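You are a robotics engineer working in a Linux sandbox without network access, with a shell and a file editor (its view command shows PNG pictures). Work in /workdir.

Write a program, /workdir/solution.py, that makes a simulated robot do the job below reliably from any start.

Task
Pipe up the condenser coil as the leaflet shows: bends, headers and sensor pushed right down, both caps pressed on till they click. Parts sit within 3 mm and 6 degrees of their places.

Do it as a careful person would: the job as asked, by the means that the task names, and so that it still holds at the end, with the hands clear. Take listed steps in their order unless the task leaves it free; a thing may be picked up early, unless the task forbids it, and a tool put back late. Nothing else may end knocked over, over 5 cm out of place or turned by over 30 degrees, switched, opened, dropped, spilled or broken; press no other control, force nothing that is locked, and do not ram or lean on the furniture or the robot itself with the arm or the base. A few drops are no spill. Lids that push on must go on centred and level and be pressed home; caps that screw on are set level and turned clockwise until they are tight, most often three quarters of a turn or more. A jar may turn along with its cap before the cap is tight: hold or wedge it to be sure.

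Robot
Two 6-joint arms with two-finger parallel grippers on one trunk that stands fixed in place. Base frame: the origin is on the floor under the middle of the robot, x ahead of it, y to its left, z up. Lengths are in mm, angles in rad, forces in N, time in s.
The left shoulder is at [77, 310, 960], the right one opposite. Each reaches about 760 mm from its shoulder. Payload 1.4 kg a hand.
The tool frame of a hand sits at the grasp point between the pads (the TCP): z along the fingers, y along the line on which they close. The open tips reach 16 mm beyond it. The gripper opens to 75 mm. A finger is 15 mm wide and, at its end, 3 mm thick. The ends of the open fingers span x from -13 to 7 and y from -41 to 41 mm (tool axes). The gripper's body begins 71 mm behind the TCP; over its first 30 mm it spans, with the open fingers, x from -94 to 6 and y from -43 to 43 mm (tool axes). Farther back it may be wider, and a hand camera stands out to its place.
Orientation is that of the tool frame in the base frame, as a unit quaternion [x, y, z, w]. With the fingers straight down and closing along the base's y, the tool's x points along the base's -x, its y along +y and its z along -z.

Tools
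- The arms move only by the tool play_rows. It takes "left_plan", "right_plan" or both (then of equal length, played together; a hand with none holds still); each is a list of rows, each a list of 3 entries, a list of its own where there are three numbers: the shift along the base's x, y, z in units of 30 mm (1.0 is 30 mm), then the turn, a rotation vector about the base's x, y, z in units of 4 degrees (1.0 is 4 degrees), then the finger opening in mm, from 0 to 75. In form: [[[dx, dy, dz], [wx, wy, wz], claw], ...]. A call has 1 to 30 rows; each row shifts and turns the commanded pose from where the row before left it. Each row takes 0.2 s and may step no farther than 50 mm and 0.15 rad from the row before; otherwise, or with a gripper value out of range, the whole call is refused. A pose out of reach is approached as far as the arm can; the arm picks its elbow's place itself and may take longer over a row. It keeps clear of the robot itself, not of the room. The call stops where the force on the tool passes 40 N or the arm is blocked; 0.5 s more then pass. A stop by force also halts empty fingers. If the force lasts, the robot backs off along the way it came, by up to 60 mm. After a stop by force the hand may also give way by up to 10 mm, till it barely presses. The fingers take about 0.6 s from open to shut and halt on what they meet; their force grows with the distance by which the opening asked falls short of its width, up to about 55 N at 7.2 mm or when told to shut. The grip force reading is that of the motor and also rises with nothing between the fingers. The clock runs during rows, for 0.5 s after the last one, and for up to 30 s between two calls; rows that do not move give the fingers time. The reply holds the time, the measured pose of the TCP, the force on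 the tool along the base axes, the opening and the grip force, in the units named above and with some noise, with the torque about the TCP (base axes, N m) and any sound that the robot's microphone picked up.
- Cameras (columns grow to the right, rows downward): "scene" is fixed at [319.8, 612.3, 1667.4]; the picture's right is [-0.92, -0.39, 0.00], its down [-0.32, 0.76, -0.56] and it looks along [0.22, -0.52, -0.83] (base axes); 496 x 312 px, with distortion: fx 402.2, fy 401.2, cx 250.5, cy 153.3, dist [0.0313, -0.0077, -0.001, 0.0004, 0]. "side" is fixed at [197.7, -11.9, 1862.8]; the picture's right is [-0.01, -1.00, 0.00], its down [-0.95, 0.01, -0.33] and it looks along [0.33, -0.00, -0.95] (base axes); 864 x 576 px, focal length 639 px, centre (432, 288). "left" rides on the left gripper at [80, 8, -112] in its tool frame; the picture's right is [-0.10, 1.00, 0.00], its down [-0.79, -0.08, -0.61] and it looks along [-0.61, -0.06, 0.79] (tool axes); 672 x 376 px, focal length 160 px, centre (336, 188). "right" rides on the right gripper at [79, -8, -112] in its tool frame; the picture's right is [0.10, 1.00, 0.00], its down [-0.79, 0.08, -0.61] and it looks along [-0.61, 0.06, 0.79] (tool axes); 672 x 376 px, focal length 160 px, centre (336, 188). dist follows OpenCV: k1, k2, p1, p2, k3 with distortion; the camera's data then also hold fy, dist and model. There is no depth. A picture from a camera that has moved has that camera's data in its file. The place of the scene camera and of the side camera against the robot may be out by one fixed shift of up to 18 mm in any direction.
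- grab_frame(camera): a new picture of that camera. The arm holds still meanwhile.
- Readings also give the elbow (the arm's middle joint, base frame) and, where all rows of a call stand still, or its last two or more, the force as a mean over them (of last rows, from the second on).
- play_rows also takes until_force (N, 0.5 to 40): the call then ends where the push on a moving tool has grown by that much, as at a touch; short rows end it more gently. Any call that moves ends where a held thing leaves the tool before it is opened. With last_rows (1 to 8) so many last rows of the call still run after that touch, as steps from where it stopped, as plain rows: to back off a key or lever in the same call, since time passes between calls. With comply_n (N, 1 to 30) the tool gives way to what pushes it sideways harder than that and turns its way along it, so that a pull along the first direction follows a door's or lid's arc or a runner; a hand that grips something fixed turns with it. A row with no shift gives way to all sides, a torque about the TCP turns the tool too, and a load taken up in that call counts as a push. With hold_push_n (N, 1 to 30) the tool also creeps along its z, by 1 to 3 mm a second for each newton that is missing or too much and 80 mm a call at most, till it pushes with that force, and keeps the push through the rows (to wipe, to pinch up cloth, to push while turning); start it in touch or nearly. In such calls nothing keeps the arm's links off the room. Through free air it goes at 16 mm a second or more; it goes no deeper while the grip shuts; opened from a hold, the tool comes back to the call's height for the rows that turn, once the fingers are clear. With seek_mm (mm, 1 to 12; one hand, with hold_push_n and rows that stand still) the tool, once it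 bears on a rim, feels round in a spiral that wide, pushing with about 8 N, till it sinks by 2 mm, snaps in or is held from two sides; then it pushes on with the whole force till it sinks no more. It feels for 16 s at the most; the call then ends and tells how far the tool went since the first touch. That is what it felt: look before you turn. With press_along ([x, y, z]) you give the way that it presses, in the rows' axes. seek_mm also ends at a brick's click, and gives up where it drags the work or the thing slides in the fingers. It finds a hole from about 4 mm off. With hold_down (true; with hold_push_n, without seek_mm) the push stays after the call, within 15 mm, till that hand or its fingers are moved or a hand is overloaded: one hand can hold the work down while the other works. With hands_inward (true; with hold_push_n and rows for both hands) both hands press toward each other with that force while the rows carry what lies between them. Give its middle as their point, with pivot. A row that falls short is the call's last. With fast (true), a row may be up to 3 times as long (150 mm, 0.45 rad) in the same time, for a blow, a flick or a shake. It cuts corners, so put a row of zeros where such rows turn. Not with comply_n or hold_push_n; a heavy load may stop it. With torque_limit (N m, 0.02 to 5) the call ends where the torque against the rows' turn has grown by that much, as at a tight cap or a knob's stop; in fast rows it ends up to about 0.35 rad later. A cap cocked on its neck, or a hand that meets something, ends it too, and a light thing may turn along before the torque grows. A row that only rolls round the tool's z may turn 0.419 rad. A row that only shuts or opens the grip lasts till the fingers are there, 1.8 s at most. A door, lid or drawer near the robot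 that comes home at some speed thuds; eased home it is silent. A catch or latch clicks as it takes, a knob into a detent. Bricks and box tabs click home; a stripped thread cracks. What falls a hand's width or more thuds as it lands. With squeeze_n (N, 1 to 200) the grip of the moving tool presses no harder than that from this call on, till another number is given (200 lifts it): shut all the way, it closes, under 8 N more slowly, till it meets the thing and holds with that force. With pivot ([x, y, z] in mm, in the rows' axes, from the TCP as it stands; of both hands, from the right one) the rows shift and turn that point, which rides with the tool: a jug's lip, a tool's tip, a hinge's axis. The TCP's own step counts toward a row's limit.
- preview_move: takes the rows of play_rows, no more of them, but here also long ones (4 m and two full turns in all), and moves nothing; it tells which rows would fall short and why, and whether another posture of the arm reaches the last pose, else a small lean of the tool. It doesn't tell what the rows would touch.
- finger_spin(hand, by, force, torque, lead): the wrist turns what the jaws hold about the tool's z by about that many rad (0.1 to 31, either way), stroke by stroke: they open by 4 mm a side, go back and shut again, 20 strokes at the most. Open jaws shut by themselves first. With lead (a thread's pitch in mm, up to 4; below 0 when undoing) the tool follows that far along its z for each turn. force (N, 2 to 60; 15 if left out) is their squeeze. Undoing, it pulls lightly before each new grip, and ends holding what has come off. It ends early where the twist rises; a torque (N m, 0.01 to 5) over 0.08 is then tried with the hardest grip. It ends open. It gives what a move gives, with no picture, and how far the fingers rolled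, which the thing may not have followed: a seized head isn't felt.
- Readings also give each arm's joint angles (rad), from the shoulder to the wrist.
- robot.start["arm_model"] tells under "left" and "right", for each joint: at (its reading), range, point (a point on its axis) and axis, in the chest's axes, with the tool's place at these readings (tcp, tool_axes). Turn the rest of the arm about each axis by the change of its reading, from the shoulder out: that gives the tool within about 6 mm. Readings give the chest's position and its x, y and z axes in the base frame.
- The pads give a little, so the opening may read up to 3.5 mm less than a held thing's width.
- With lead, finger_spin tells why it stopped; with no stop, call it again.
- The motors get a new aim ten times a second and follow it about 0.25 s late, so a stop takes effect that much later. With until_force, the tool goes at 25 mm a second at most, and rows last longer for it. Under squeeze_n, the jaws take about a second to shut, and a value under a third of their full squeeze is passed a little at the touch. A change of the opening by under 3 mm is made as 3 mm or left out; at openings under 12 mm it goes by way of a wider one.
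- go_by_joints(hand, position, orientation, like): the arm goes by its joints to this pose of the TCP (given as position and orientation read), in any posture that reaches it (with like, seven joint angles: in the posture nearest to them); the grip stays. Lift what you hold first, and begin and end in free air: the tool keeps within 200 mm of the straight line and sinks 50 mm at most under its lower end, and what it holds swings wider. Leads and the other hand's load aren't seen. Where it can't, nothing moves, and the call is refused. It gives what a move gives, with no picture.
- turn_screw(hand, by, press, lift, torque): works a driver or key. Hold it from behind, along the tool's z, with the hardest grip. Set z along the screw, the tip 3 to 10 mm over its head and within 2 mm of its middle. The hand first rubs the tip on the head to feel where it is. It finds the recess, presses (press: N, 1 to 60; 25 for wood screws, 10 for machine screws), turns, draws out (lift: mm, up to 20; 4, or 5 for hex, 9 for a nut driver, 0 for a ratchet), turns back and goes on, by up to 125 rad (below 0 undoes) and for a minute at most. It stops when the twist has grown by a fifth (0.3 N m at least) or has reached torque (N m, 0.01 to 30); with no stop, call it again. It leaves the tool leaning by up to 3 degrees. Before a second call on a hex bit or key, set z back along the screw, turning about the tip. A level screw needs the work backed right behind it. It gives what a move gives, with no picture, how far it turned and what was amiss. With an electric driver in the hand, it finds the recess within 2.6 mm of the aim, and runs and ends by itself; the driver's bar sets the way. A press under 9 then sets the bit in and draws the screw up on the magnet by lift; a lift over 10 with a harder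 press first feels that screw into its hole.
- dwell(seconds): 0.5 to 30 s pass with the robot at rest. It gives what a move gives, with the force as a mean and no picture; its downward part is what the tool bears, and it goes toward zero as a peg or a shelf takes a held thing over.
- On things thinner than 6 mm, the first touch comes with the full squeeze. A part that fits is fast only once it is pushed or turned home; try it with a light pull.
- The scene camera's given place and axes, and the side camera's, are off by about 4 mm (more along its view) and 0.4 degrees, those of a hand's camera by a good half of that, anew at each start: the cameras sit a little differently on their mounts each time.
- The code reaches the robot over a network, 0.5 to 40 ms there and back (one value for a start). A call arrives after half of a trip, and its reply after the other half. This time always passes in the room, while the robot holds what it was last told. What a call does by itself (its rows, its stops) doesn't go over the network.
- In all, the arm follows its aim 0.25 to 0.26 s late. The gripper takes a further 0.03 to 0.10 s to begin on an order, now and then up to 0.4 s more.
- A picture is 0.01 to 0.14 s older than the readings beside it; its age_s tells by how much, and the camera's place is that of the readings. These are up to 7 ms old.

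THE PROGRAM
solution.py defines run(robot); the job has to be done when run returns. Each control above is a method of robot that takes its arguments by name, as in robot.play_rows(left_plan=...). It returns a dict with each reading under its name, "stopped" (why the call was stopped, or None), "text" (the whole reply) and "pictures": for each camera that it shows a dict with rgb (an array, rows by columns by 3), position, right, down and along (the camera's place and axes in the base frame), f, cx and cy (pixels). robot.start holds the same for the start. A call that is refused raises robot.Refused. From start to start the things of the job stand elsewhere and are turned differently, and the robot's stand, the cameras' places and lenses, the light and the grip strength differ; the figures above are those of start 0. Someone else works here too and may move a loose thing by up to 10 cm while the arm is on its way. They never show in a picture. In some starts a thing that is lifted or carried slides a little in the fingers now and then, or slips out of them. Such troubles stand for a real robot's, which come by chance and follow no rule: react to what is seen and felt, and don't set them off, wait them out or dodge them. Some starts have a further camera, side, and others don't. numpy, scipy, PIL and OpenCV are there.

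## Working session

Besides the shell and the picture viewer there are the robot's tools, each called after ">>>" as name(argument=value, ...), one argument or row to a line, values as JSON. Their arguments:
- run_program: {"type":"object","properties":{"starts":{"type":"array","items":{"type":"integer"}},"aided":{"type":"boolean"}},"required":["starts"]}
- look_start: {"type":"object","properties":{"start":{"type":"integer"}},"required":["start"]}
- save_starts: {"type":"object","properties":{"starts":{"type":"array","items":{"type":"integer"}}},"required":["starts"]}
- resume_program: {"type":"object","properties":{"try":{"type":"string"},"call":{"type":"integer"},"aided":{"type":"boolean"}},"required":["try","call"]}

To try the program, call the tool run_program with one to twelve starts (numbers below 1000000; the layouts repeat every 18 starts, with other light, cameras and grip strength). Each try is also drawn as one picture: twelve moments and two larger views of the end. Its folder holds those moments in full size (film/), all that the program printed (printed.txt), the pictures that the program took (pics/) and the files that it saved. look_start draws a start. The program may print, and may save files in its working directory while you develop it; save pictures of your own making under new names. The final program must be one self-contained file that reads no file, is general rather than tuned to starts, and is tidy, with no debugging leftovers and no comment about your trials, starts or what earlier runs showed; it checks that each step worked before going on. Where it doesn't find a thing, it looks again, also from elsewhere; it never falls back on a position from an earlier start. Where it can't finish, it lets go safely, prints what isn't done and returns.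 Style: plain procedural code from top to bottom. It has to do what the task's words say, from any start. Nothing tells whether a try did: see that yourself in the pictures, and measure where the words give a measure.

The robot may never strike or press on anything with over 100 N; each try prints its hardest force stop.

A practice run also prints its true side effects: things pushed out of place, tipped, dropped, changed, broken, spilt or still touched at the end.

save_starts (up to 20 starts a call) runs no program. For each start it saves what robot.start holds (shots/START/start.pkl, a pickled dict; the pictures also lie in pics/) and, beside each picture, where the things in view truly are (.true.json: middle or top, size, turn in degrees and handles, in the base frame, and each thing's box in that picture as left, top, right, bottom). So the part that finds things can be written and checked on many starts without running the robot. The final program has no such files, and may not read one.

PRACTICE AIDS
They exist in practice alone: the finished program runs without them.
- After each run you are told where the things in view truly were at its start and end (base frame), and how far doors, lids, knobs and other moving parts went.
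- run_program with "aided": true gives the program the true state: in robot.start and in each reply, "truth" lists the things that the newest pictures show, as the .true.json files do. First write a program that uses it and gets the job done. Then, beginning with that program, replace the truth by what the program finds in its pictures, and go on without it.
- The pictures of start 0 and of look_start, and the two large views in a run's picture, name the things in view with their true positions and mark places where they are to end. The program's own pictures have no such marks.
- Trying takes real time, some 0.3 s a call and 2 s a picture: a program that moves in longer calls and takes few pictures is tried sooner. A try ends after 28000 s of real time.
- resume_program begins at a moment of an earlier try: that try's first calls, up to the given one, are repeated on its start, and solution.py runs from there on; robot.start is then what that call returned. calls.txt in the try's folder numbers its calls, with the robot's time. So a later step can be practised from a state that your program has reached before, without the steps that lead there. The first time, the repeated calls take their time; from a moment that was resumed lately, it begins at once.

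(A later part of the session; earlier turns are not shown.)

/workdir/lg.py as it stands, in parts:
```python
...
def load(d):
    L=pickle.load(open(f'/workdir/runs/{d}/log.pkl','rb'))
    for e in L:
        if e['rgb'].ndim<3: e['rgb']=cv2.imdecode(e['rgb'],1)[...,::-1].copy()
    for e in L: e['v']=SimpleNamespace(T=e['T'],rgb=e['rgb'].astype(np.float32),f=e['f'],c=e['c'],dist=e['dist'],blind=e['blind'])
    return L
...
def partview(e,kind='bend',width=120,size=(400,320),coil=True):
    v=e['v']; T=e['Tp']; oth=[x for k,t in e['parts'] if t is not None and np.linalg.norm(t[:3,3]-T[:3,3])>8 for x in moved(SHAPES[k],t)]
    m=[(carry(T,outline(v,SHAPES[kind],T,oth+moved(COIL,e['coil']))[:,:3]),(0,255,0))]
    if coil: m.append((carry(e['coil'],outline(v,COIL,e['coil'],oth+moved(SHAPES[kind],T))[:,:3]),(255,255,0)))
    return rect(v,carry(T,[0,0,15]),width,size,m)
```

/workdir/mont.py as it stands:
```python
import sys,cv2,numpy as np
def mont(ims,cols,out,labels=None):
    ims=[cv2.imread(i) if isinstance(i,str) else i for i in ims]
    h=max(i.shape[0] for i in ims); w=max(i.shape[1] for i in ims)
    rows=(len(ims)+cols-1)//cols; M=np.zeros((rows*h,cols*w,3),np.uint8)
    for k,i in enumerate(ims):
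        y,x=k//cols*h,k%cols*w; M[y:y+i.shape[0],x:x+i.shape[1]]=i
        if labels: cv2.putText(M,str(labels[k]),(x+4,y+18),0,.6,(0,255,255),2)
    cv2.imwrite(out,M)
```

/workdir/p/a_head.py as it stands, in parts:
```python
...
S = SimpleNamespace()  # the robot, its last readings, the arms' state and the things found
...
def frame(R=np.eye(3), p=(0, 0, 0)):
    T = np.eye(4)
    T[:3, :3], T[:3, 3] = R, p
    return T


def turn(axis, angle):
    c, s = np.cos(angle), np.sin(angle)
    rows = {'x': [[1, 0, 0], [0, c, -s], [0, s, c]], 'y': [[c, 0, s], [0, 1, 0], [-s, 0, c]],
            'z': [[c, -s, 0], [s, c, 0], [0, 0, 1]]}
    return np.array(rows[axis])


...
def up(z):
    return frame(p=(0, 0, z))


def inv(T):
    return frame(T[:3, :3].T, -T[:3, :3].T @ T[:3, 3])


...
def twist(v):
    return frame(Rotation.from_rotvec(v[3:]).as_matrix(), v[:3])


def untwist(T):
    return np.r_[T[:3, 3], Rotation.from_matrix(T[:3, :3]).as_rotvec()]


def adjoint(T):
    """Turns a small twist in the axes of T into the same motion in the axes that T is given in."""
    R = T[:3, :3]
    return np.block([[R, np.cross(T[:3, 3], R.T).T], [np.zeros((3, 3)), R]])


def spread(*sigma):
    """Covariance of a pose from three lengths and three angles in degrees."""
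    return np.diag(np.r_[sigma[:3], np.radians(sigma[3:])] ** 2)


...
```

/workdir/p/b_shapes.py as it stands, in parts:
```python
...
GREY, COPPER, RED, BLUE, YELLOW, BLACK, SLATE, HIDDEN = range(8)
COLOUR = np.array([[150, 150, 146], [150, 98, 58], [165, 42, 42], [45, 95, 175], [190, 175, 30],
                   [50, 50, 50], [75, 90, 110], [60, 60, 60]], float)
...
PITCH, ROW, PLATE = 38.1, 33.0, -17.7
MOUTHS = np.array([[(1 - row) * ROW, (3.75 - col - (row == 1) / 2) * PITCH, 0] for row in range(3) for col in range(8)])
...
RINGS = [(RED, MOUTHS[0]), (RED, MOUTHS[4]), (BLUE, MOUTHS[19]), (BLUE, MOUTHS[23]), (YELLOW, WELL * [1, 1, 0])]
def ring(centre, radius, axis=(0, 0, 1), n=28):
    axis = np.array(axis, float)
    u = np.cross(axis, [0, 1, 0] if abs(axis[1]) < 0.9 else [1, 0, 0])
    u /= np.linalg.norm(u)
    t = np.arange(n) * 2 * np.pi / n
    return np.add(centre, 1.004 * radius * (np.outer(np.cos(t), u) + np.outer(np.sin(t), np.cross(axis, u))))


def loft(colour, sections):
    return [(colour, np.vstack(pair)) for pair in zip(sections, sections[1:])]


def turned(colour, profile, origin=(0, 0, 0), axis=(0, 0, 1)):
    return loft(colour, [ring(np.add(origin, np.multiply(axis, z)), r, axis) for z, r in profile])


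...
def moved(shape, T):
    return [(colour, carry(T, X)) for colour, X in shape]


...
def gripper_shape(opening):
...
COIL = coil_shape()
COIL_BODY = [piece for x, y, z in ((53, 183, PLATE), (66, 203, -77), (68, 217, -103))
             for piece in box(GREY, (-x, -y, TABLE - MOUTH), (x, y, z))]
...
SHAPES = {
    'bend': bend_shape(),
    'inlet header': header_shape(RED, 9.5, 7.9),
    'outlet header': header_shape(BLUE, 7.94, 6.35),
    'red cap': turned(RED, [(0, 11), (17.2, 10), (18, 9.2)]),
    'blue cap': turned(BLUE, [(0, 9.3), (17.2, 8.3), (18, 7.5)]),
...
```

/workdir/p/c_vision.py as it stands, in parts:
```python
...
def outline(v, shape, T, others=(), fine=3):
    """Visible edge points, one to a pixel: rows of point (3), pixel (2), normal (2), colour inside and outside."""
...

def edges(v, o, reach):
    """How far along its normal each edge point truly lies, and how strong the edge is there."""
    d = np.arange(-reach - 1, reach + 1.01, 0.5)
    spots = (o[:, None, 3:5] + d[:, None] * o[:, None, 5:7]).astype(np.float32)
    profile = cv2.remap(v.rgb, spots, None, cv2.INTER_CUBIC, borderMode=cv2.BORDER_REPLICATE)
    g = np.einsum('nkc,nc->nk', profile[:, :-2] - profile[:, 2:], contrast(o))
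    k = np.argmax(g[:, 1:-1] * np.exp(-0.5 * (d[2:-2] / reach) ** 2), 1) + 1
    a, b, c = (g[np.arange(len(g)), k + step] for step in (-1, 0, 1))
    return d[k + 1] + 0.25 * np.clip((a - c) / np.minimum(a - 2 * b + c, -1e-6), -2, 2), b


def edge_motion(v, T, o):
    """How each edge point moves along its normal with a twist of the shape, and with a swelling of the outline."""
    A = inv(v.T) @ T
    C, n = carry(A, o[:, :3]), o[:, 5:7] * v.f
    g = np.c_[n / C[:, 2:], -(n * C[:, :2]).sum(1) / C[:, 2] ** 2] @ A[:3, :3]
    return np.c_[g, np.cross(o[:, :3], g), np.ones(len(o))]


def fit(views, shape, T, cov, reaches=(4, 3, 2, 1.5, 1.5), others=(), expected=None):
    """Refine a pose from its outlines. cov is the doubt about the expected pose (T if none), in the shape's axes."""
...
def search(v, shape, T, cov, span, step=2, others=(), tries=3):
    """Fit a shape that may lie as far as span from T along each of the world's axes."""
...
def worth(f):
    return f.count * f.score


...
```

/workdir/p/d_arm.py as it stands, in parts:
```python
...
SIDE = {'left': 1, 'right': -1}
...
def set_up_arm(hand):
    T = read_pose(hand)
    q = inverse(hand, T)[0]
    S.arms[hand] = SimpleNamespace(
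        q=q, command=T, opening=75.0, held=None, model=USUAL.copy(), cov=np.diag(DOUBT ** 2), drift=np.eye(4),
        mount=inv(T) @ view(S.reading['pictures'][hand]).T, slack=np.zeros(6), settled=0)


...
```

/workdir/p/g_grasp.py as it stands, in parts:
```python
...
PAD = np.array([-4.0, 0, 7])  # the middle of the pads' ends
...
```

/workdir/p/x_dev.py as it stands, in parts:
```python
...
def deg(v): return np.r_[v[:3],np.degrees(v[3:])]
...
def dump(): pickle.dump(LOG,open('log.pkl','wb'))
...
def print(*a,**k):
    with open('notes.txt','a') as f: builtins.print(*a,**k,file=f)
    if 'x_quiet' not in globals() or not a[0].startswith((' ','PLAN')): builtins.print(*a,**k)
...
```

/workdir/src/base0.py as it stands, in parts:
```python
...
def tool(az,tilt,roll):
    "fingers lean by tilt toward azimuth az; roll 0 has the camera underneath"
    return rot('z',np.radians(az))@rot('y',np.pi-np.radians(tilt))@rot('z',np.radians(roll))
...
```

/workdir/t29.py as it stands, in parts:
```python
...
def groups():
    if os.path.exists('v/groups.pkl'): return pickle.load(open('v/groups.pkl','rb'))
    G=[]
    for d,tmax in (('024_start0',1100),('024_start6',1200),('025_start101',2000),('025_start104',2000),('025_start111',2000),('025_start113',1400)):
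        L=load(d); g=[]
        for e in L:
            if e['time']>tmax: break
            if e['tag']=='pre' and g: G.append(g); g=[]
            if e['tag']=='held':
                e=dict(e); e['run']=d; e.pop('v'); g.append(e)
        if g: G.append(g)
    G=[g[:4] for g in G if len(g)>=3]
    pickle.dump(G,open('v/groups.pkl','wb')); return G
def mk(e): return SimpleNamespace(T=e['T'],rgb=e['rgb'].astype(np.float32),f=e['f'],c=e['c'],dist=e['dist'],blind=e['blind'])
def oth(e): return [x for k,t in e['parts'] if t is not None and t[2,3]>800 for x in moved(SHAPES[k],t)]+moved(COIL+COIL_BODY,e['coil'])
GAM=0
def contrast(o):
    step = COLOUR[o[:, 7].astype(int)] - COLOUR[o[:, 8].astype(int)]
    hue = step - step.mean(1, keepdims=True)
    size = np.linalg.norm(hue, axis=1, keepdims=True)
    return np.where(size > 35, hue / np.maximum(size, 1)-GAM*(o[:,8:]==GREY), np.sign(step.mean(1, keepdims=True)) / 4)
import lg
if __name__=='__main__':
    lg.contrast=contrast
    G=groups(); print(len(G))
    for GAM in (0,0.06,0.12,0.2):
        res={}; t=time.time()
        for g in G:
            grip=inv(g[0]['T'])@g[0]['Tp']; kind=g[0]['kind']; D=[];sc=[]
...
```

```bash
cd /workdir; python3 - <<'E'
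import re
s=open('p/c_vision.py').read()
old=s[s.index("def contrast(o):"):s.index("def edges(")]
new='''def contrast(o):
    """The change of hue expected across each edge point, or of brightness where the hue is alike.

    Against the pale background brightness counts a little too, as the rim of a shiny part is often dark.
    """
    step = COLOUR[o[:, 7].astype(int)] - COLOUR[o[:, 8].astype(int)]
    hue = step - step.mean(1, keepdims=True)
    size = np.linalg.norm(hue, axis=1, keepdims=True)
    return np.where(size > 35, hue / np.maximum(size, 1) - 0.08 * (o[:, 8:] == GREY), np.sign(step.mean(1, keepdims=True)) / 4)


'''
open('p/c_vision.py','w').write(s.replace(old,new))
E
cat > t30.py <<'E'
from t29 import *
import lg
mount=None
st=pickle.load(open('shots/0/start.pkl','rb')); S.reading=st; S.arms={}
for h in SIDE: set_up_arm(h)
rng=np.random.default_rng(0)
def regrip(v,shape,T,pads,others):
    f=fit([v],shape,T,spread(1,1,1,2,2,2),others=others)
    A = adjoint(inv(T) @ pads)
    doubt = A @ spread(5, 0.7, 5, 3, 6, 3) @ A.T
    starts = [up(-drop) @ T for drop in (-4, 0, 4, 8,12)]
    slid = max((fit([v], shape, start, doubt, (6, 4, 3, 2, 1.5, 1.5), others, T) for start in starts), key=worth)
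    return f,slid
R=[]
for g in groups():
    e=g[rng.integers(len(g))]; v=mk(e); kind=e['kind']; shape=SHAPES[kind]; o=oth(e)
    B=np.array(v.blind[0][1]); # tool pose from the body box
    P=gripper_shape(10)[0][1]; U,_,V=np.linalg.svd((B-B.mean(0)).T@(P-P.mean(0))); Rm=U@V; tool=frame(Rm,B.mean(0)-Rm@P.mean(0))
    pads=tool@frame(p=PAD)
    ref=fit([v],shape,v.T@inv(g[0]['T'])@g[0]['Tp'],spread(1,1,1,2,2,2),others=o)
    for mode in range(4):
        d=np.zeros(6)
        if mode==0: d=np.r_[rng.normal(0,0.7,3),np.radians(rng.normal(0,0.7,3))]
        if mode==2: d[[0,2]]=rng.normal(0,3.5,2)
        if mode==3: d[4]=np.radians(rng.choice([-1,1])*rng.uniform(5,12))
        T=pads@twist(d)@inv(pads)@ref.T
        if mode==1: T=up(rng.uniform(3,9))@T
        f,sl=regrip(v,shape,T,pads,o)
        err=lambda X:(np.hypot(*(X-ref.T)[:2,3]),abs((X-ref.T)[2,3]),np.degrees(np.linalg.norm(untwist(inv(ref.T)@X)[3:])))
        R.append((kind,mode,ref.score,f.score,worth(f),sl.score,worth(sl),*err(f.T),*err(sl.T)))
pickle.dump(R,open('v/R.pkl','wb'))
E
time python3 t30.py; cat > t31.py <<'E'
import pickle,numpy as np
np.set_printoptions(precision=2,suppress=True,linewidth=200)
R=pickle.load(open('v/R.pkl','rb')); K=np.array([r[0].split()[-1] for r in R]); A=np.array([r[1:] for r in R])
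for trig,smin,gain in ((0,0,0),(1,0,0),(0.55,0.55,1.4),(0.7,0.65,1.3),(1,0.65,1.2),(1,0.6,1.1),(0.8,0.6,1.15)):
    take=(A[:,2]<trig)&(A[:,4]>smin)&(A[:,5]>gain*A[:,3]); E=np.where(take[:,None],A[:,9:12],A[:,6:9])
    print(trig,smin,gain,*['| m%d take %.2f xy>1.5 %.2f z>2 %.2f r>3 %.2f'%(m,take[A[:,0]==m].mean(),*(E[A[:,0]==m]>[1.5,2,3]).mean(0)) for m in range(4)])
E
python3 t31.py
```

```text
0 0 0 | m0 take 0.00 xy>1.5 0.07 z>2 0.00 r>3 0.00 | m1 take 0.00 xy>1.5 0.00 z>2 0.70 r>3 0.00 | m2 take 0.00 xy>1.5 0.57 z>2 0.25 r>3 0.04 | m3 take 0.00 xy>1.5 1.00 z>2 0.01 r>3 1.00
1 0 0 | m0 take 1.00 xy>1.5 0.30 z>2 0.07 r>3 0.11 | m1 take 1.00 xy>1.5 0.17 z>2 0.01 r>3 0.09 | m2 take 1.00 xy>1.5 0.34 z>2 0.11 r>3 0.16 | m3 take 1.00 xy>1.5 0.59 z>2 0.09 r>3 0.74
0.55 0.55 1.4 | m0 take 0.00 xy>1.5 0.07 z>2 0.00 r>3 0.00 | m1 take 0.70 xy>1.5 0.14 z>2 0.04 r>3 0.06 | m2 take 0.23 xy>1.5 0.53 z>2 0.11 r>3 0.06 | m3 take 0.11 xy>1.5 0.90 z>2 0.01 r>3 0.91
0.7 0.65 1.3 | m0 take 0.03 xy>1.5 0.07 z>2 0.00 r>3 0.01 | m1 take 0.71 xy>1.5 0.14 z>2 0.04 r>3 0.06 | m2 take 0.41 xy>1.5 0.46 z>2 0.11 r>3 0.12 | m3 take 0.23 xy>1.5 0.82 z>2 0.03 r>3 0.88
1 0.65 1.2 | m0 take 0.15 xy>1.5 0.15 z>2 0.04 r>3 0.05 | m1 take 0.76 xy>1.5 0.14 z>2 0.04 r>3 0.07 | m2 take 0.51 xy>1.5 0.41 z>2 0.10 r>3 0.12 | m3 take 0.36 xy>1.5 0.76 z>2 0.06 r>3 0.82
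1 0.6 1.1 | m0 take 0.34 xy>1.5 0.23 z>2 0.06 r>3 0.09 | m1 take 0.81 xy>1.5 0.15 z>2 0.01 r>3 0.07 | m2 take 0.69 xy>1.5 0.36 z>2 0.09 r>3 0.17 | m3 take 0.55 xy>1.5 0.71 z>2 0.06 r>3 0.80
0.8 0.6 1.15 | m0 take 0.19 xy>1.5 0.15 z>2 0.04 r>3 0.05 | m1 take 0.80 xy>1.5 0.15 z>2 0.01 r>3 0.07 | m2 take 0.57 xy>1.5 0.40 z>2 0.09 r>3 0.16 | m3 take 0.40 xy>1.5 0.75 z>2 0.06 r>3 0.80
real	3m21.278s
user	3m20.763s
sys	0m0.254s
```

```bash
cd /workdir; cat > t32.py <<'E'
import re,sys,glob,numpy as np
def nums(l): return [float(x) for x in re.findall(r'-?\d+\.?\d*',l)]
for f in sorted(sum([glob.glob(f'runs/{p}/notes.txt') for p in sys.argv[1:]],[])):
    L=open(f).read().split('\n'); kind=None
    for i,l in enumerate(L):
        if l.startswith('PLAN'): kind=re.search(r'(bend|inlet|outlet|red|blue|sensor)',l).group(1); tilt=re.search(r'tilt (\d+) cant \S+ (\S+)',l).groups(); hand='L' if 'left' in l else 'R'
        if l.strip().startswith('aim'): aim=nums(l)
        if l.strip().startswith('hover'): hov=nums(l)
        if l.strip().startswith('sunk') and L[i+1].strip().startswith('sunk'):
            a,b=nums(l),nums(L[i+1]); w=nums(L[i+2]) if 'wiggled' in L[i+2] else None
            if w or kind not in('bend',): print(f[5:17],kind,hand,tilt,'aim',aim,'hov',hov[:3],'sunk',a[:3],b[:3],'W',w and w[:3])
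E
python3 t32.py '02[345]*' | sort -k2,2 -s; grep -c "aim" runs/02[45]*/notes.txt
```

```text
025_start101 bend L ('60', '12.7') aim [-1.52, 0.27] hov [0.63, -0.43, 0.31] sunk [3.25, -0.06, 11.14] [3.59, 0.07, 6.62] W [2.29, 1.98, 2.0]
025_start113 bend R ('60', '12.7') aim [-1.33, -0.69] hov [-0.36, -0.89, -2.62] sunk [2.66, 1.0, 8.94] [1.79, 2.71, 7.05] W [0.26, 1.76, 5.61]
025_start101 blue R ('52', '18') aim [-1.01, -0.67] hov [-0.07, -0.01, -1.31] sunk [-1.67, 0.34, 11.34] [-1.68, 0.67, 4.53] W None
025_start104 blue R ('52', '18') aim [-1.04, -0.67] hov [0.77, -0.07, 1.48] sunk [0.37, 0.12, 13.54] [-1.03, -0.22, 5.14] W None
025_start111 blue R ('52', '18') aim [-1.29, -0.53] hov [-0.52, 0.68, -0.56] sunk [-0.53, -1.1, 9.31] [0.4, -1.7, 2.18] W None
025_start113 blue R ('46', '18') aim [-1.38, -0.64] hov [-0.25, 0.18, 3.03] sunk [2.05, -0.56, 13.54] [2.59, 0.84, 13.06] W [1.6, -2.36, 13.49]
025_start113 blue R ('46', '18') aim [-2.66, -2.16] hov [-0.37, 0.35, -3.02] sunk [-1.38, -1.9, 12.64] [1.34, -0.77, 11.78] W [-15.48, -8.47, -17.01]
025_start113 blue R ('46', '18') aim [0.6, -0.41] hov [-0.54, 0.18, -0.19] sunk [0.83, -1.45, 9.2] [0.86, -0.48, 1.59] W None
025_start113 blue R ('44', '18') aim [-1.44, -0.61] hov [0.91, -0.19, 3.11] sunk [-0.82, -1.13, 8.79] [-0.56, -1.91, 1.81] W None
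025_start113 blue R ('44', '18') aim [-3.19, 0.08] hov [0.86, 0.15, -2.81] sunk [-2.4, 1.89, 10.88] [-2.71, 0.4, 2.05] W None
025_start101 inlet L ('56', '15.8') aim [-1.76, 0.53] hov [-0.61, 0.1, -2.58] sunk [-0.45, -1.72, 11.44] [0.12, -0.13, 2.73] W None
025_start104 inlet L ('76', '15.8') aim [-1.52, 0.34] hov [-0.86, 1.03, 1.57] sunk [0.7, 0.41, 10.73] [0.96, -0.33, 3.72] W None
025_start111 inlet L ('68', '15.8') aim [-1.63, 0.63] hov [0.73, 0.95, -1.13] sunk [1.08, 0.36, 7.95] [1.16, -0.53, 0.72] W None
025_start113 inlet L ('65', '15.8') aim [-1.65, 0.66] hov [-0.87, 0.8, 2.47] sunk [1.05, 0.7, 7.13] [0.39, -0.66, 2.32] W None
025_start101 outlet R ('52', '12.7') aim [-1.54, -0.99] hov [-0.43, -0.62, 1.79] sunk [1.53, 1.44, 10.99] [2.67, 1.44, 8.7] W [-2.57, -2.77, 0.97]
025_start104 outlet R ('60', '12.7') aim [-1.48, -0.96] hov [0.51, -1.08, 3.75] sunk [1.93, -1.82, 11.25] [2.45, 0.5, 4.48] W None
025_start111 outlet R ('60', '12.7') aim [-1.82, -0.87] hov [0.1, 0.41, -1.31] sunk [-0.07, 0.03, 9.32] [-0.1, -0.36, 0.1] W None
025_start113 outlet R ('60', '12.7') aim [-1.81, -0.79] hov [-0.2, 0.47, -0.82] sunk [3.21, -0.54, 13.26] [5.49, 2.38, 7.83] W [-0.52, -0.99, 3.0]
025_start113 outlet R ('63', '12.7') aim [-1.68, -0.81] hov [0.43, 0.72, -0.54] sunk [2.52, 1.88, 12.31] [5.37, 0.69, 11.7] W [-3.13, -2.0, 9.58]
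025_start113 outlet R ('63', '12.7') aim [-3.65, -1.08] hov [1.01, 0.91, 1.69] sunk [-0.63, -1.58, 12.63] [1.39, 0.26, 12.34] W [-4.85, 0.32, 10.57]
025_start113 outlet R ('63', '12.7') aim [0.07, -0.35] hov [0.66, 0.35, -0.77] sunk [3.94, 2.69, 12.28] [7.15, 0.74, 12.25] W [-2.58, -2.77, 9.94]
025_start113 outlet R ('63', '12.7') aim [-1.86, -0.82] hov [0.05, 0.09, -3.3] sunk [1.1, 0.33, 10.85] [4.76, 0.49, 11.07] W [-3.55, -0.21, 1.06]
025_start113 outlet L ('60', '12.7') aim [-1.48, 0.95] hov [-0.23, 0.83, -0.09] sunk [2.52, -0.18, 13.21] [6.06, -1.25, 12.98] W [-0.68, 0.48, 10.8]
025_start113 outlet L ('60', '12.7') aim [-3.3, 1.79] hov [-0.01, -0.29, 2.04] sunk [-0.55, 1.85, 11.52] [3.82, -0.79, 11.73] W [-2.87, 1.35, 10.98]
025_start113 outlet L ('60', '12.7') aim [0.28, 0.11] hov [-1.05, 0.56, 1.97] sunk [4.88, -1.25, 12.39] [6.17, -3.82, 10.28] W [-5.56, 4.99, -1.01]
025_start101 red L ('48', '22') aim [-1.39, 0.3] hov [0.02, 1.18, 0.2] sunk [-1.86, -0.19, 6.33] [0.81, 0.33, 1.95] W None
025_start113 red L ('52', '22') aim [-1.23, 0.46] hov [-0.23, 0.61, -2.02] sunk [-2.11, 0.48, 2.46] [-0.59, 0.27, 1.32] W None
025_start101 sensor R ('55', '16') aim [-1.49, -0.59] hov [0.42, 0.04, -0.19] sunk [2.57, -0.47, 23.8] [4.5, 1.78, 22.84] W [-13.62, -9.23, -1.46]
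025_start101 sensor R ('55', '16') aim [-2.46, -2.32] hov [-1.1, -0.47, -8.23] sunk [-2.42, -2.73, 16.92] [-1.8, -1.82, 12.9] W None
025_start104 sensor R ('58', '16') aim [-1.42, -0.61] hov [-0.51, 0.89, 3.53] sunk [2.05, -0.24, 24.21] [4.84, 1.86, 23.9] W [-19.9, -13.71, -12.93]
025_start104 sensor R ('58', '16') aim [-2.93, -1.92] hov [-0.42, 0.03, -0.85] sunk [-3.32, -0.96, 17.29] [-3.52, -1.76, 10.0] W None
025_start111 sensor R ('58', '16') aim [-1.42, -0.53] hov [0.14, 0.12, -2.08] sunk [-0.18, -0.09, 16.82] [0.03, 0.47, 10.68] W None
025_start113 sensor R ('49', '16') aim [-1.79, -0.42] hov [0.01, 1.33, -0.3] sunk [2.1, 1.24, 24.16] [5.34, 0.45, 23.62] W [-13.57, -4.55, 0.2]
025_start113 sensor R ('49', '16') aim [-2.89, -2.09] hov [-0.83, -0.71, -8.01] sunk [-1.59, -3.68, 19.78] [-2.6, -2.16, 11.46] W None
runs/025_start101/notes.txt:16
runs/025_start104/notes.txt:15
runs/025_start111/notes.txt:14
runs/025_start113/notes.txt:29
```

```bash
cd /workdir; cat > t33.py <<'E'
from lg import *
def oth(e): return [x for k,t in e['parts'] if t is not None and t[2,3]>800 for x in moved(SHAPES[k],t)]+moved(COIL+COIL_BODY,e['coil'])
L=[e for e in load(sys.argv[1]) if e['tag']=='held' and float(sys.argv[2])<e['time']<float(sys.argv[3]) and 'header' in e['kind']]
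out=[];nm=[]
for e in L:
    v=e['v']; sh=SHAPES[e['kind']]; o=oth(e); T=e['Tp']
    A=adjoint(inv(up(80)))
    A=adjoint(up(80)); cov=A@spread(2,2,2,6,6,6)@A.T
    fs=[fit([v],sh,T@up(80)@frame(turn('x',a)@turn('z',b))@up(-80),cov,(6,4,3,2,1.5,1.5),o,T) for a in (-0.1,0,0.1) for b in (-0.08,0,0.08)]
    f=max(fs,key=worth); f0=fit([v],sh,T,spread(1,1,1,2,2,2),others=o)
    print(round(e['time']),e['kind'],'%.2f %d'%(f0.score,f0.count),deg(untwist(inv(T)@f0.T)),'| %.2f %d'%(f.score,f.count),deg(untwist(inv(T)@f.T)),'sd',deg(np.sqrt(np.diag(f.cov))),'mid %.2f'%fs[4].score)
    e['Tp']=f.T; out.append(partview(e,e['kind'],230,(620,420))); nm.append('%d'%e['time'])
mont(out[:9],3,'v/a.png',nm[:9])
E
python3 t33.py 025_start113 1330 1720
```

```text
1342 outlet header 0.68 484 [ 0.06 -0.98 -0.22 -0.35  0.07 -0.48] | 0.68 471 [-0.02 -1.81 -0.24 -0.84  0.12 -1.03] sd [0.1  0.3  0.09 0.42 0.07 0.19] mid 0.68
1347 outlet header 0.68 459 [ 0.11 -0.71 -0.17  0.05  0.04 -0.34] | 0.69 472 [ 0.1  -1.12 -0.13 -0.41  0.02 -0.56] sd [0.08 0.43 0.1  0.51 0.08 0.27] mid 0.69
1352 outlet header 0.65 403 [ 0.19  0.13 -0.03  0.45 -0.06 -0.17] | 0.68 421 [ 0.29 -4.81 -0.01 -2.87 -0.01 -1.18] sd [0.1  0.68 0.11 0.63 0.08 0.29] mid 0.64
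1495 outlet header 0.60 431 [ 0.24 -1.39  0.03 -1.   -0.21 -1.11] | 0.77 548 [-0.93 -8.57  0.57 -6.93 -0.09 -0.93] sd [0.15 0.36 0.06 0.58 0.07 0.26] mid 0.76
1505 outlet header 0.75 464 [ 0.02 -0.04 -0.14 -0.77  0.04 -0.1 ] | 0.75 462 [-0.01 -0.16 -0.14 -0.72  0.03 -0.11] sd [0.16 0.39 0.08 0.62 0.09 0.27] mid 0.75
1514 outlet header 0.73 463 [ 0.01 -0.17 -0.09 -0.42 -0.04 -0.16] | 0.74 472 [ 0.01 -0.21 -0.09 -0.39 -0.04 -0.18] sd [0.16 0.38 0.07 0.6  0.08 0.27] mid 0.74
1547 outlet header 0.63 437 [ 0.14 -1.12 -0.02 -1.52 -0.12 -0.35] | 0.74 503 [-0.56 -9.94  0.36 -6.98  0.1  -3.43] sd [0.13 0.38 0.08 0.58 0.08 0.24] mid 0.72
1552 outlet header 0.62 422 [ 0.23 -0.53  0.03 -3.16 -0.04  0.66] | 0.76 517 [ -0.77 -10.35   0.55  -8.06   0.27  -3.33] sd [0.13 0.41 0.09 0.66 0.08 0.26] mid 0.75
1566 outlet header 0.79 476 [-0.02 -0.42  0.07 -1.04 -0.08  0.  ] | 0.79 478 [-0.02 -0.59  0.09 -1.26 -0.08  0.04] sd [0.14 0.4  0.1  0.62 0.08 0.27] mid 0.79
1578 outlet header 0.80 470 [-0.08 -0.52 -0.03 -0.91  0.01  0.02] | 0.78 462 [-0.15 -0.83 -0.02 -1.21  0.    0.16] sd [0.14 0.42 0.1  0.57 0.08 0.25] mid 0.78
1611 outlet header 0.77 462 [-0.01 -0.05 -0.15  0.17  0.01 -0.41] | 0.75 464 [ 0.01  0.73 -0.07  0.46 -0.05  0.09] sd [0.12 0.69 0.1  0.69 0.09 0.35] mid 0.75
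1616 outlet header 0.75 430 [ 0.06 -0.67  0.06 -1.06 -0.   -0.63] | 0.77 445 [-0.04 -1.54  0.1  -2.04 -0.04 -0.25] sd [0.13 0.45 0.1  0.62 0.09 0.27] mid 0.76
1629 outlet header 0.77 430 [-0.06 -1.04 -0.17 -0.19  0.1  -1.03] | 0.80 436 [ 0.03 -3.21  0.09 -3.31 -0.03 -0.15] sd [0.13 0.55 0.11 0.73 0.09 0.29] mid 0.79
1633 outlet header 0.77 416 [-0.05 -1.14 -0.18 -0.28  0.06 -0.79] | 0.78 425 [-0.11 -3.88  0.02 -3.59  0.06 -0.66] sd [0.12 0.55 0.11 0.72 0.09 0.28] mid 0.77
1666 outlet header 0.68 424 [ 0.06 -0.67 -0.17 -0.52  0.1  -0.63] | 0.75 449 [-0.62 -8.24 -0.2  -5.75  0.5  -2.7 ] sd [0.13 0.45 0.12 0.62 0.1  0.27] mid 0.74
1671 outlet header 0.65 381 [ 0.08 -0.8  -0.11 -0.73  0.07 -0.63] | 0.77 439 [-0.54 -7.85 -0.14 -5.69  0.45 -2.61] sd [0.13 0.36 0.13 0.58 0.1  0.25] mid 0.76
1676 outlet header 0.69 398 [ 0.05 -1.12 -0.06 -1.05  0.02 -0.76] | 0.77 444 [-0.6  -7.41  0.04 -5.99  0.32 -1.92] sd [0.14 0.54 0.13 0.78 0.1  0.3 ] mid 0.77
```

View /workdir/v/a.png

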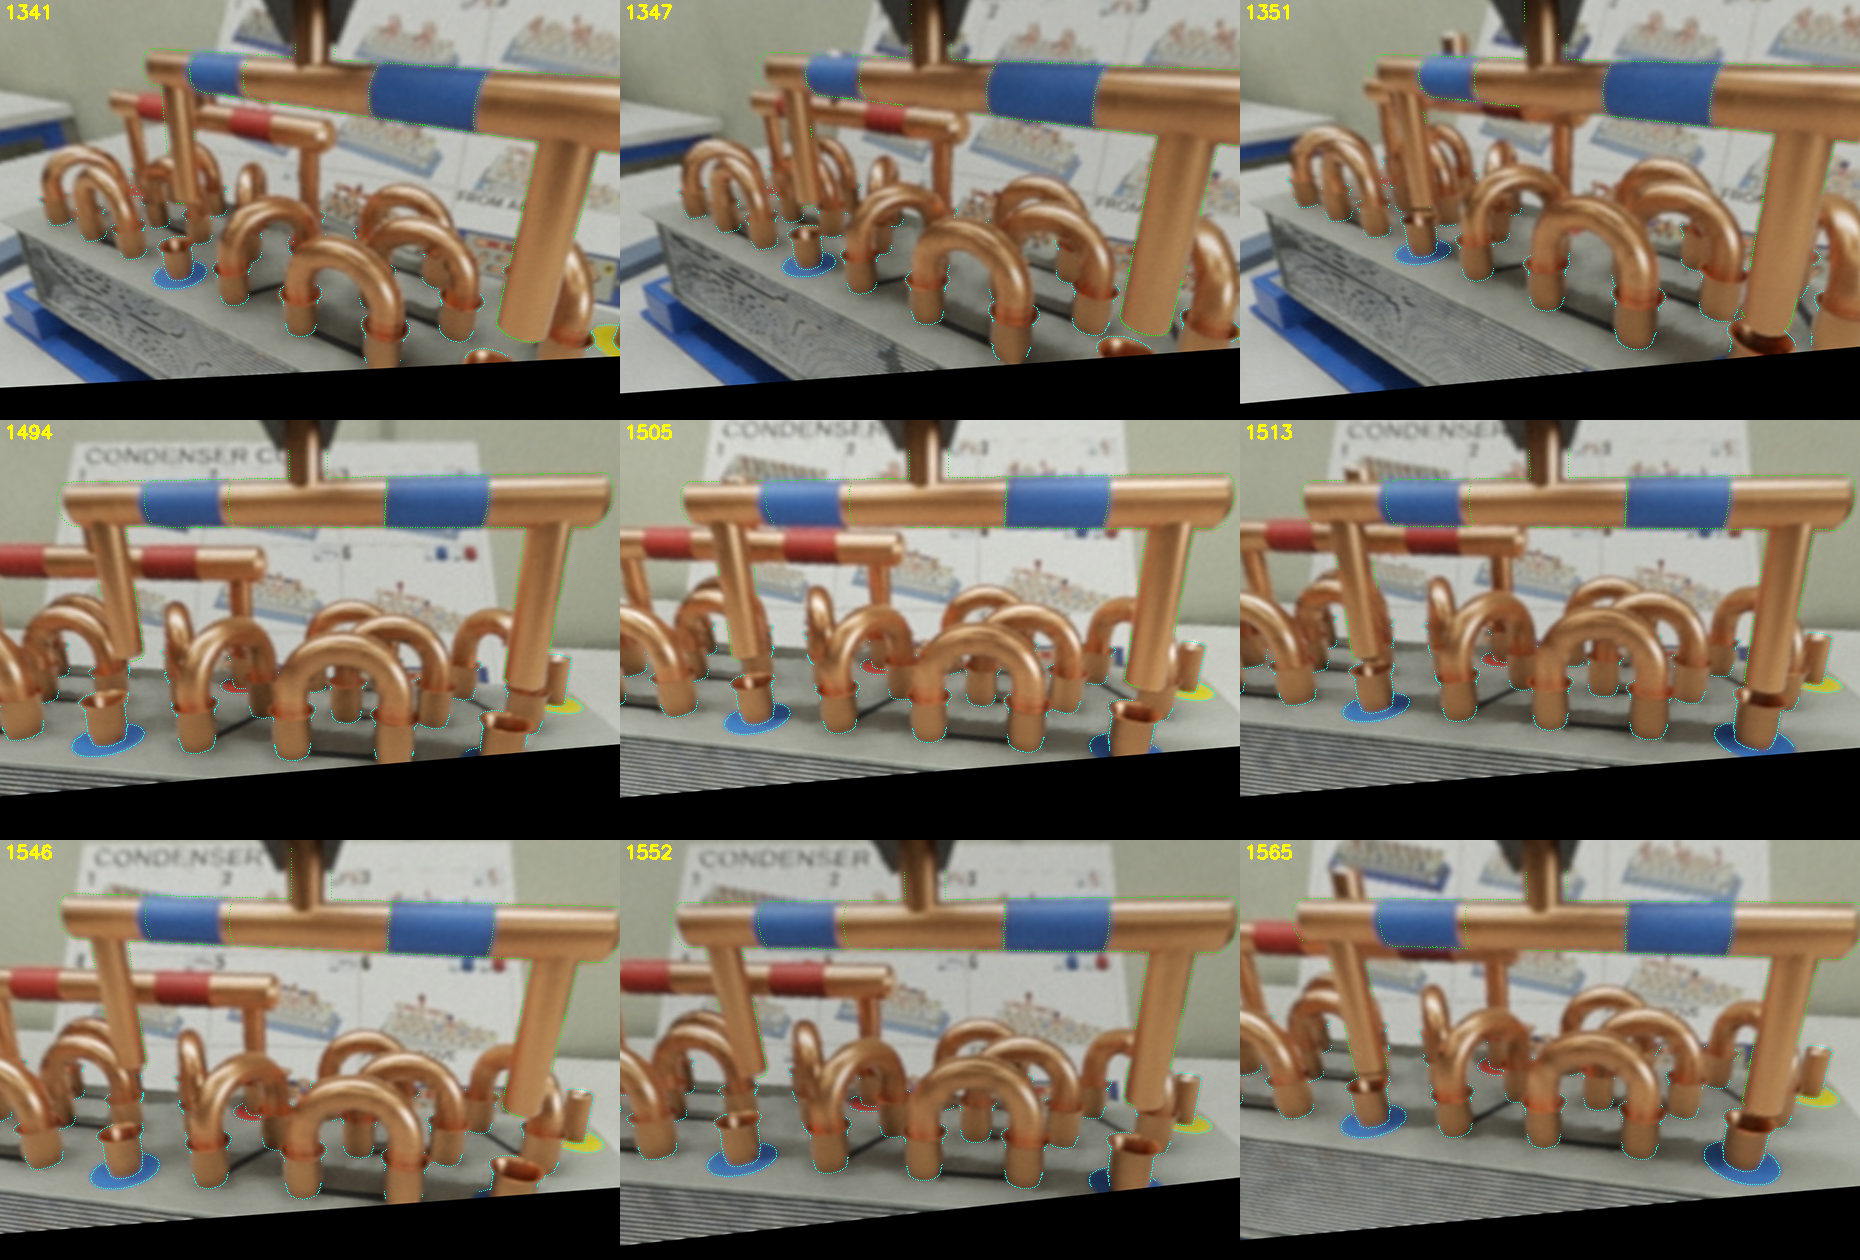

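```bash
cd /workdir; cat > t34.py <<'E'
from lg import *
def oth(e): return [x for k,t in e['parts'] if t is not None and np.linalg.norm(t[:3,3]-e['Tp'][:3,3])>15 for x in moved(SHAPES[k],t)]+moved(COIL+COIL_BODY,e['coil'])
NAMES='inner outer end r h legr legx stubr top'.split()
def shape_of(colour,p):
    inner,outer,end,r,h,legr,legx,stub,top=p
    shape = turned(COPPER, [(h, stub), (75, stub), (top, stub)])
    for s in (1, -1):
        shape += turned(COPPER, [(0, legr), (15, legr), (35, legr), (h, legr)], (s * legx, 0, 0))
        for paint, stations in ((COPPER, (0, 13, inner)), (colour, (inner, 40, outer)), (COPPER, (outer, 72, end))):
            shape += turned(paint, [(s * x, r) for x in stations], (0, 0, h), (1, 0, 0))
    return shape
def fields(X,p):
    inner,outer,end,r,h,legr,legx,stub,top=p; x,y,z=X.T; s=np.sign(x); n=len(X); F=np.zeros((9,n,3))
    tube=abs(np.hypot(y,z-h)-r)<0.25; leg=(abs(np.hypot(abs(x)-legx,y)-legr)<0.25)&(z<h-r+1)&~tube; st=(abs(np.hypot(x,y)-stub)<0.25)&(z>h)&~tube
    F[0,:,0]=s*tube*(abs(abs(x)-inner)<0.05); F[1,:,0]=s*tube*(abs(abs(x)-outer)<0.05); F[2,:,0]=s*tube*(abs(abs(x)-end)<0.05)
    F[3]=np.c_[0*x,y,z-h]/r*tube[:,None]; F[4,:,2]=tube
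    F[5]=np.c_[x-s*legx,y,0*z]/legr*leg[:,None]; F[6,:,0]=s*leg
    F[7]=np.c_[x,y,0*z]/stub*st[:,None]; F[8,:,2]=st*(z>top-0.05)
    return F
def calib(E,colour,p):
    p=np.array(p,float); Ts=[e['Tp'] for e in E]; O=[oth(e) for e in E]
    for it,reach in enumerate((5,4,3,2,2,1.5,1.5)):
        sh=shape_of(colour,p); H=np.diag([1,1,1,1,1,1,1e4,1,1.]); b=np.zeros(9); keepit=[]; sc=[]
        for e,T,ot in zip(E,Ts,O):
            v=e['v']; o=outline(v,sh,T,ot)
            if len(o)<100: keepit.append(None); continue
            d,st=edges(v,o,reach); J=edge_motion(v,T,o); K=np.einsum('knc,nc->nk',fields(o[:,:3],p),J[:,:3])
            w=np.clip((st-2)/8,0,1)/(1+(d/(reach/2.5))**2); sc.append(((abs(d)<.6)&(st>4)).mean())
            P=np.diag(np.r_[[1/25]*3,[1/.1**2]*3,1/.15**2]); A=J.T@(J*w[:,None])+P; B=J.T@(K*w[:,None]); c=J.T@(w*d)
            Ai=np.linalg.inv(A); H+=K.T@(K*w[:,None])-B.T@Ai@B; b+=K.T@(w*d)-B.T@Ai@c; keepit.append((Ai,B,c))
        dp=np.linalg.solve(H,b); p+=dp
        Ts=[T if k is None else T@twist((k[0]@(k[2]-k[1]@dp))[:6]) for T,k in zip(Ts,keepit)]
    return p,np.mean(sc)
if __name__=='__main__':
  print(NAMES)
  for d in ('024_start0','024_start6','025_start101','025_start104','025_start111','025_start113'):
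    L=load(d)
    for kind,col,r,stub in (('inlet header',RED,9.5,7.9),('outlet header',BLUE,7.94,6.35)):
        E=[e for e in L if e.get('kind')==kind and e['tag'] in('pre','held','free') and e['time']<1420]
        print(d,kind[:5],len(E),*calib(E,col,[25.5,55.5,89,r,60,6.35,76.2,stub,96]))
E
python3 t34.py
```

```text
['inner', 'outer', 'end', 'r', 'h', 'legr', 'legx', 'stubr', 'top']
024_start0 inlet 7 [27.43 57.07 88.8   9.18 58.23  6.03 76.2   7.69 93.01] 0.8317910451259705
024_start0 outle 9 [27.26 57.2  88.63  7.72 59.15  6.07 76.2   5.86 94.32] 0.8092631237467134
024_start6 inlet 10 [26.68 56.5  86.66  9.4  58.87  6.09 76.2   7.49 93.83] 0.8015520213230616
024_start6 outle 7 [27.42 57.35 88.86  7.7  58.82  5.95 76.2   5.93 93.59] 0.8346700436120925
025_start101 inlet 8 [27.48 57.17 88.74  9.16 58.09  6.   76.2   7.6  93.32] 0.8653704419635916
025_start101 outle 8 [27.36 57.26 88.47  7.62 58.81  5.89 76.2   5.8  93.75] 0.8264144157033422
025_start104 inlet 9 [27.52 57.05 88.94  9.22 59.64  5.94 76.2   7.35 94.45] 0.7834965597013596
025_start104 outle 9 [27.07 57.2  87.85  7.67 58.78  5.97 76.2   5.85 93.59] 0.788285522983525
025_start111 inlet 7 [27.49 57.06 88.76  9.24 58.47  6.1  76.2   7.67 93.45] 0.8385047528846227
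025_start111 outle 11 [27.19 57.12 88.73  7.78 58.82  6.07 76.2   6.09 93.89] 0.824100096711129
025_start113 inlet 10 [27.32 56.89 88.41  9.13 59.31  6.03 76.2   7.56 93.99] 0.8165742186081791
025_start113 outle 10 [27.27 57.06 89.42  7.69 58.68  5.96 76.2   5.84 93.53] 0.7800702300378805
```

```bash
cd /workdir; cat > t35.py <<'E'
from lg import *
def oth(e): return [x for k,t in e['parts'] if t is not None and ('Tp' not in e or np.linalg.norm(t[:3,3]-e['Tp'][:3,3])>15) for x in moved(SHAPES[k],t)]
def calib(E,Ts,O,make,p,sig,pose_sig=(5,0.1)):
    """generic: shape made by make(p) has the same vertex layout for all p"""
    p=np.array(p,float); p0=p.copy()
    for it,reach in enumerate((3,2,1.5,1.5,1.5)):
        sh=make(p); X0=np.vstack([X for _,X in sh]); D=np.array([(np.vstack([X for _,X in make(p+1e-3*s)])-X0)/1e-3 for s in np.eye(len(p))])
        from scipy.spatial import cKDTree
        tree=cKDTree(X0)
        H=np.diag(1/np.array(sig,float)**2); b=H@(p0-p); keepit=[]; sc=[]; sw=[]
        for e,T,ot in zip(E,Ts,O):
            v=e['v']; o=outline(v,sh,T,ot)
            if len(o)<40: keepit.append(None); continue
            d,st=edges(v,o,reach); J=edge_motion(v,T,o); K=np.einsum('knc,nc->nk',D[:,tree.query(o[:,:3])[1]],J[:,:3])
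            w=np.clip((st-2)/8,0,1)/(1+(d/(reach/2.5))**2); sc.append(((abs(d)<.6)&(st>4)).mean())
            P=np.diag(np.r_[[1/pose_sig[0]**2]*3,[1/pose_sig[1]**2]*3,1/.02**2]); A=J.T@(J*w[:,None])+P; B=J.T@(K*w[:,None]); c=J.T@(w*d)
            Ai=np.linalg.inv(A); H=H+K.T@(K*w[:,None])-B.T@Ai@B; b=b+K.T@(w*d)-B.T@Ai@c; keepit.append((Ai,B,c))
        dp=np.linalg.solve(H,b); p+=dp
        Ts=[T if k is None else T@twist((k[0]@(k[2]-k[1]@dp))[:6]) for T,k in zip(Ts,keepit)]
    return p,round(np.mean(sc),2),Ts
def bend(p):
    r,straight,rz=p; half=PITCH/2
    arc = [ring((half * np.cos(a), 0, straight + (half+rz) * np.sin(a)), r, (-np.sin(a), 0, np.cos(a))) for a in np.linspace(0, np.pi, 13)]
    return loft(COPPER, [ring((half, 0, 0), r)] + arc + [ring((-half, 0, 0), r)])
def coil(p):
    rr,r0,r1,r2,z1,top,plate,wr,wz,wx,wy=p; W=np.array([wx,wy,wz])
    shape = [(colour, ring((centre if colour!=YELLOW else W*[1,1,0]) + [0, 0, plate], rr)) for colour, centre in RINGS]
    for centre in MOUTHS: shape += turned(COPPER, [(top, r0), (z1, r1), (-13.4, r1), (plate, r2)], centre)
    return shape + turned(COPPER, [(0, wr), (plate - wz, wr)], W)
if __name__=='__main__':
  for d in ('024_start0','024_start6','025_start101','025_start104','025_start111','025_start113'):
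    L=load(d)
    E=[e for e in L if e.get('kind')=='bend' and e['tag'] in('held',) and e['time']<1420][::2]
    p,sc,Ts=calib(E,[e['Tp'] for e in E],[oth(e)+moved(COIL+COIL_BODY,e['coil']) for e in E],bend,[6.35,17.6,0],[1,1,1])
    print(d,'bend',len(E),p,sc,'depth shift',np.mean([np.linalg.norm((T-e['T'])[:3,3])-np.linalg.norm((e['Tp']-e['T'])[:3,3]) for T,e in zip(Ts,E)]).round(2))
    E=[e for e in L if e['tag'] in('held',) and e['time']<1420 and e['T'][2,3]>860][::4]
    O=[[x for k,t in e['parts'] if t is not None and t[2,3]>800 for x in moved(SHAPES[k],t)]+moved(SHAPES[e['kind']],e['Tp']) for e in E]
    print(d,'coil',len(E),*calib(E,[e['coil'] for e in E],O,coil,[13.3,8.9,7.15,6.2,-3,0,-17.7,5.5,5.5,30,-166.9],[1,1,1,1,1,.001,1,1,1,1,1])[:2])
E
python3 t35.py
```

```text
024_start0 bend 16 [ 6.04 17.22  0.5 ] 0.82 depth shift -1.18
024_start0 coil 12 [  13.33    8.57    7.15    6.1    -2.81   -0.    -17.98    5.42    5.35   30.14 -167.05] 0.83
024_start6 bend 18 [ 5.95 16.95  0.59] 0.84 depth shift -2.31
024_start6 coil 14 [  13.27    8.48    7.11    6.06   -2.65   -0.    -17.86    5.39    5.     30.14 -166.99] 0.78
025_start101 bend 16 [ 5.96 17.24  0.34] 0.84 depth shift -2.17
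025_start101 coil 13 [  13.29    8.56    7.12    6.05   -2.62   -0.    -17.94    5.4     5.23   30.2  -167.19] 0.81
025_start104 bend 18 [ 5.83 16.51  0.76] 0.84 depth shift -3.42
025_start104 coil 11 [  13.21    8.65    7.07    5.98   -2.57   -0.    -17.73    5.26    5.15   30.03 -167.11] 0.73
025_start111 bend 19 [ 6.02 17.22  0.48] 0.84 depth shift -3.17
025_start111 coil 12 [  13.36    8.49    7.17    6.09   -3.23   -0.    -18.07    5.45    4.67   29.99 -166.94] 0.83
025_start113 bend 21 [ 5.92 16.92  0.67] 0.84 depth shift -3.64
025_start113 coil 14 [  13.29    8.52    7.1     6.03   -3.03   -0.    -17.88    5.33    5.03   30.15 -167.14] 0.82
```

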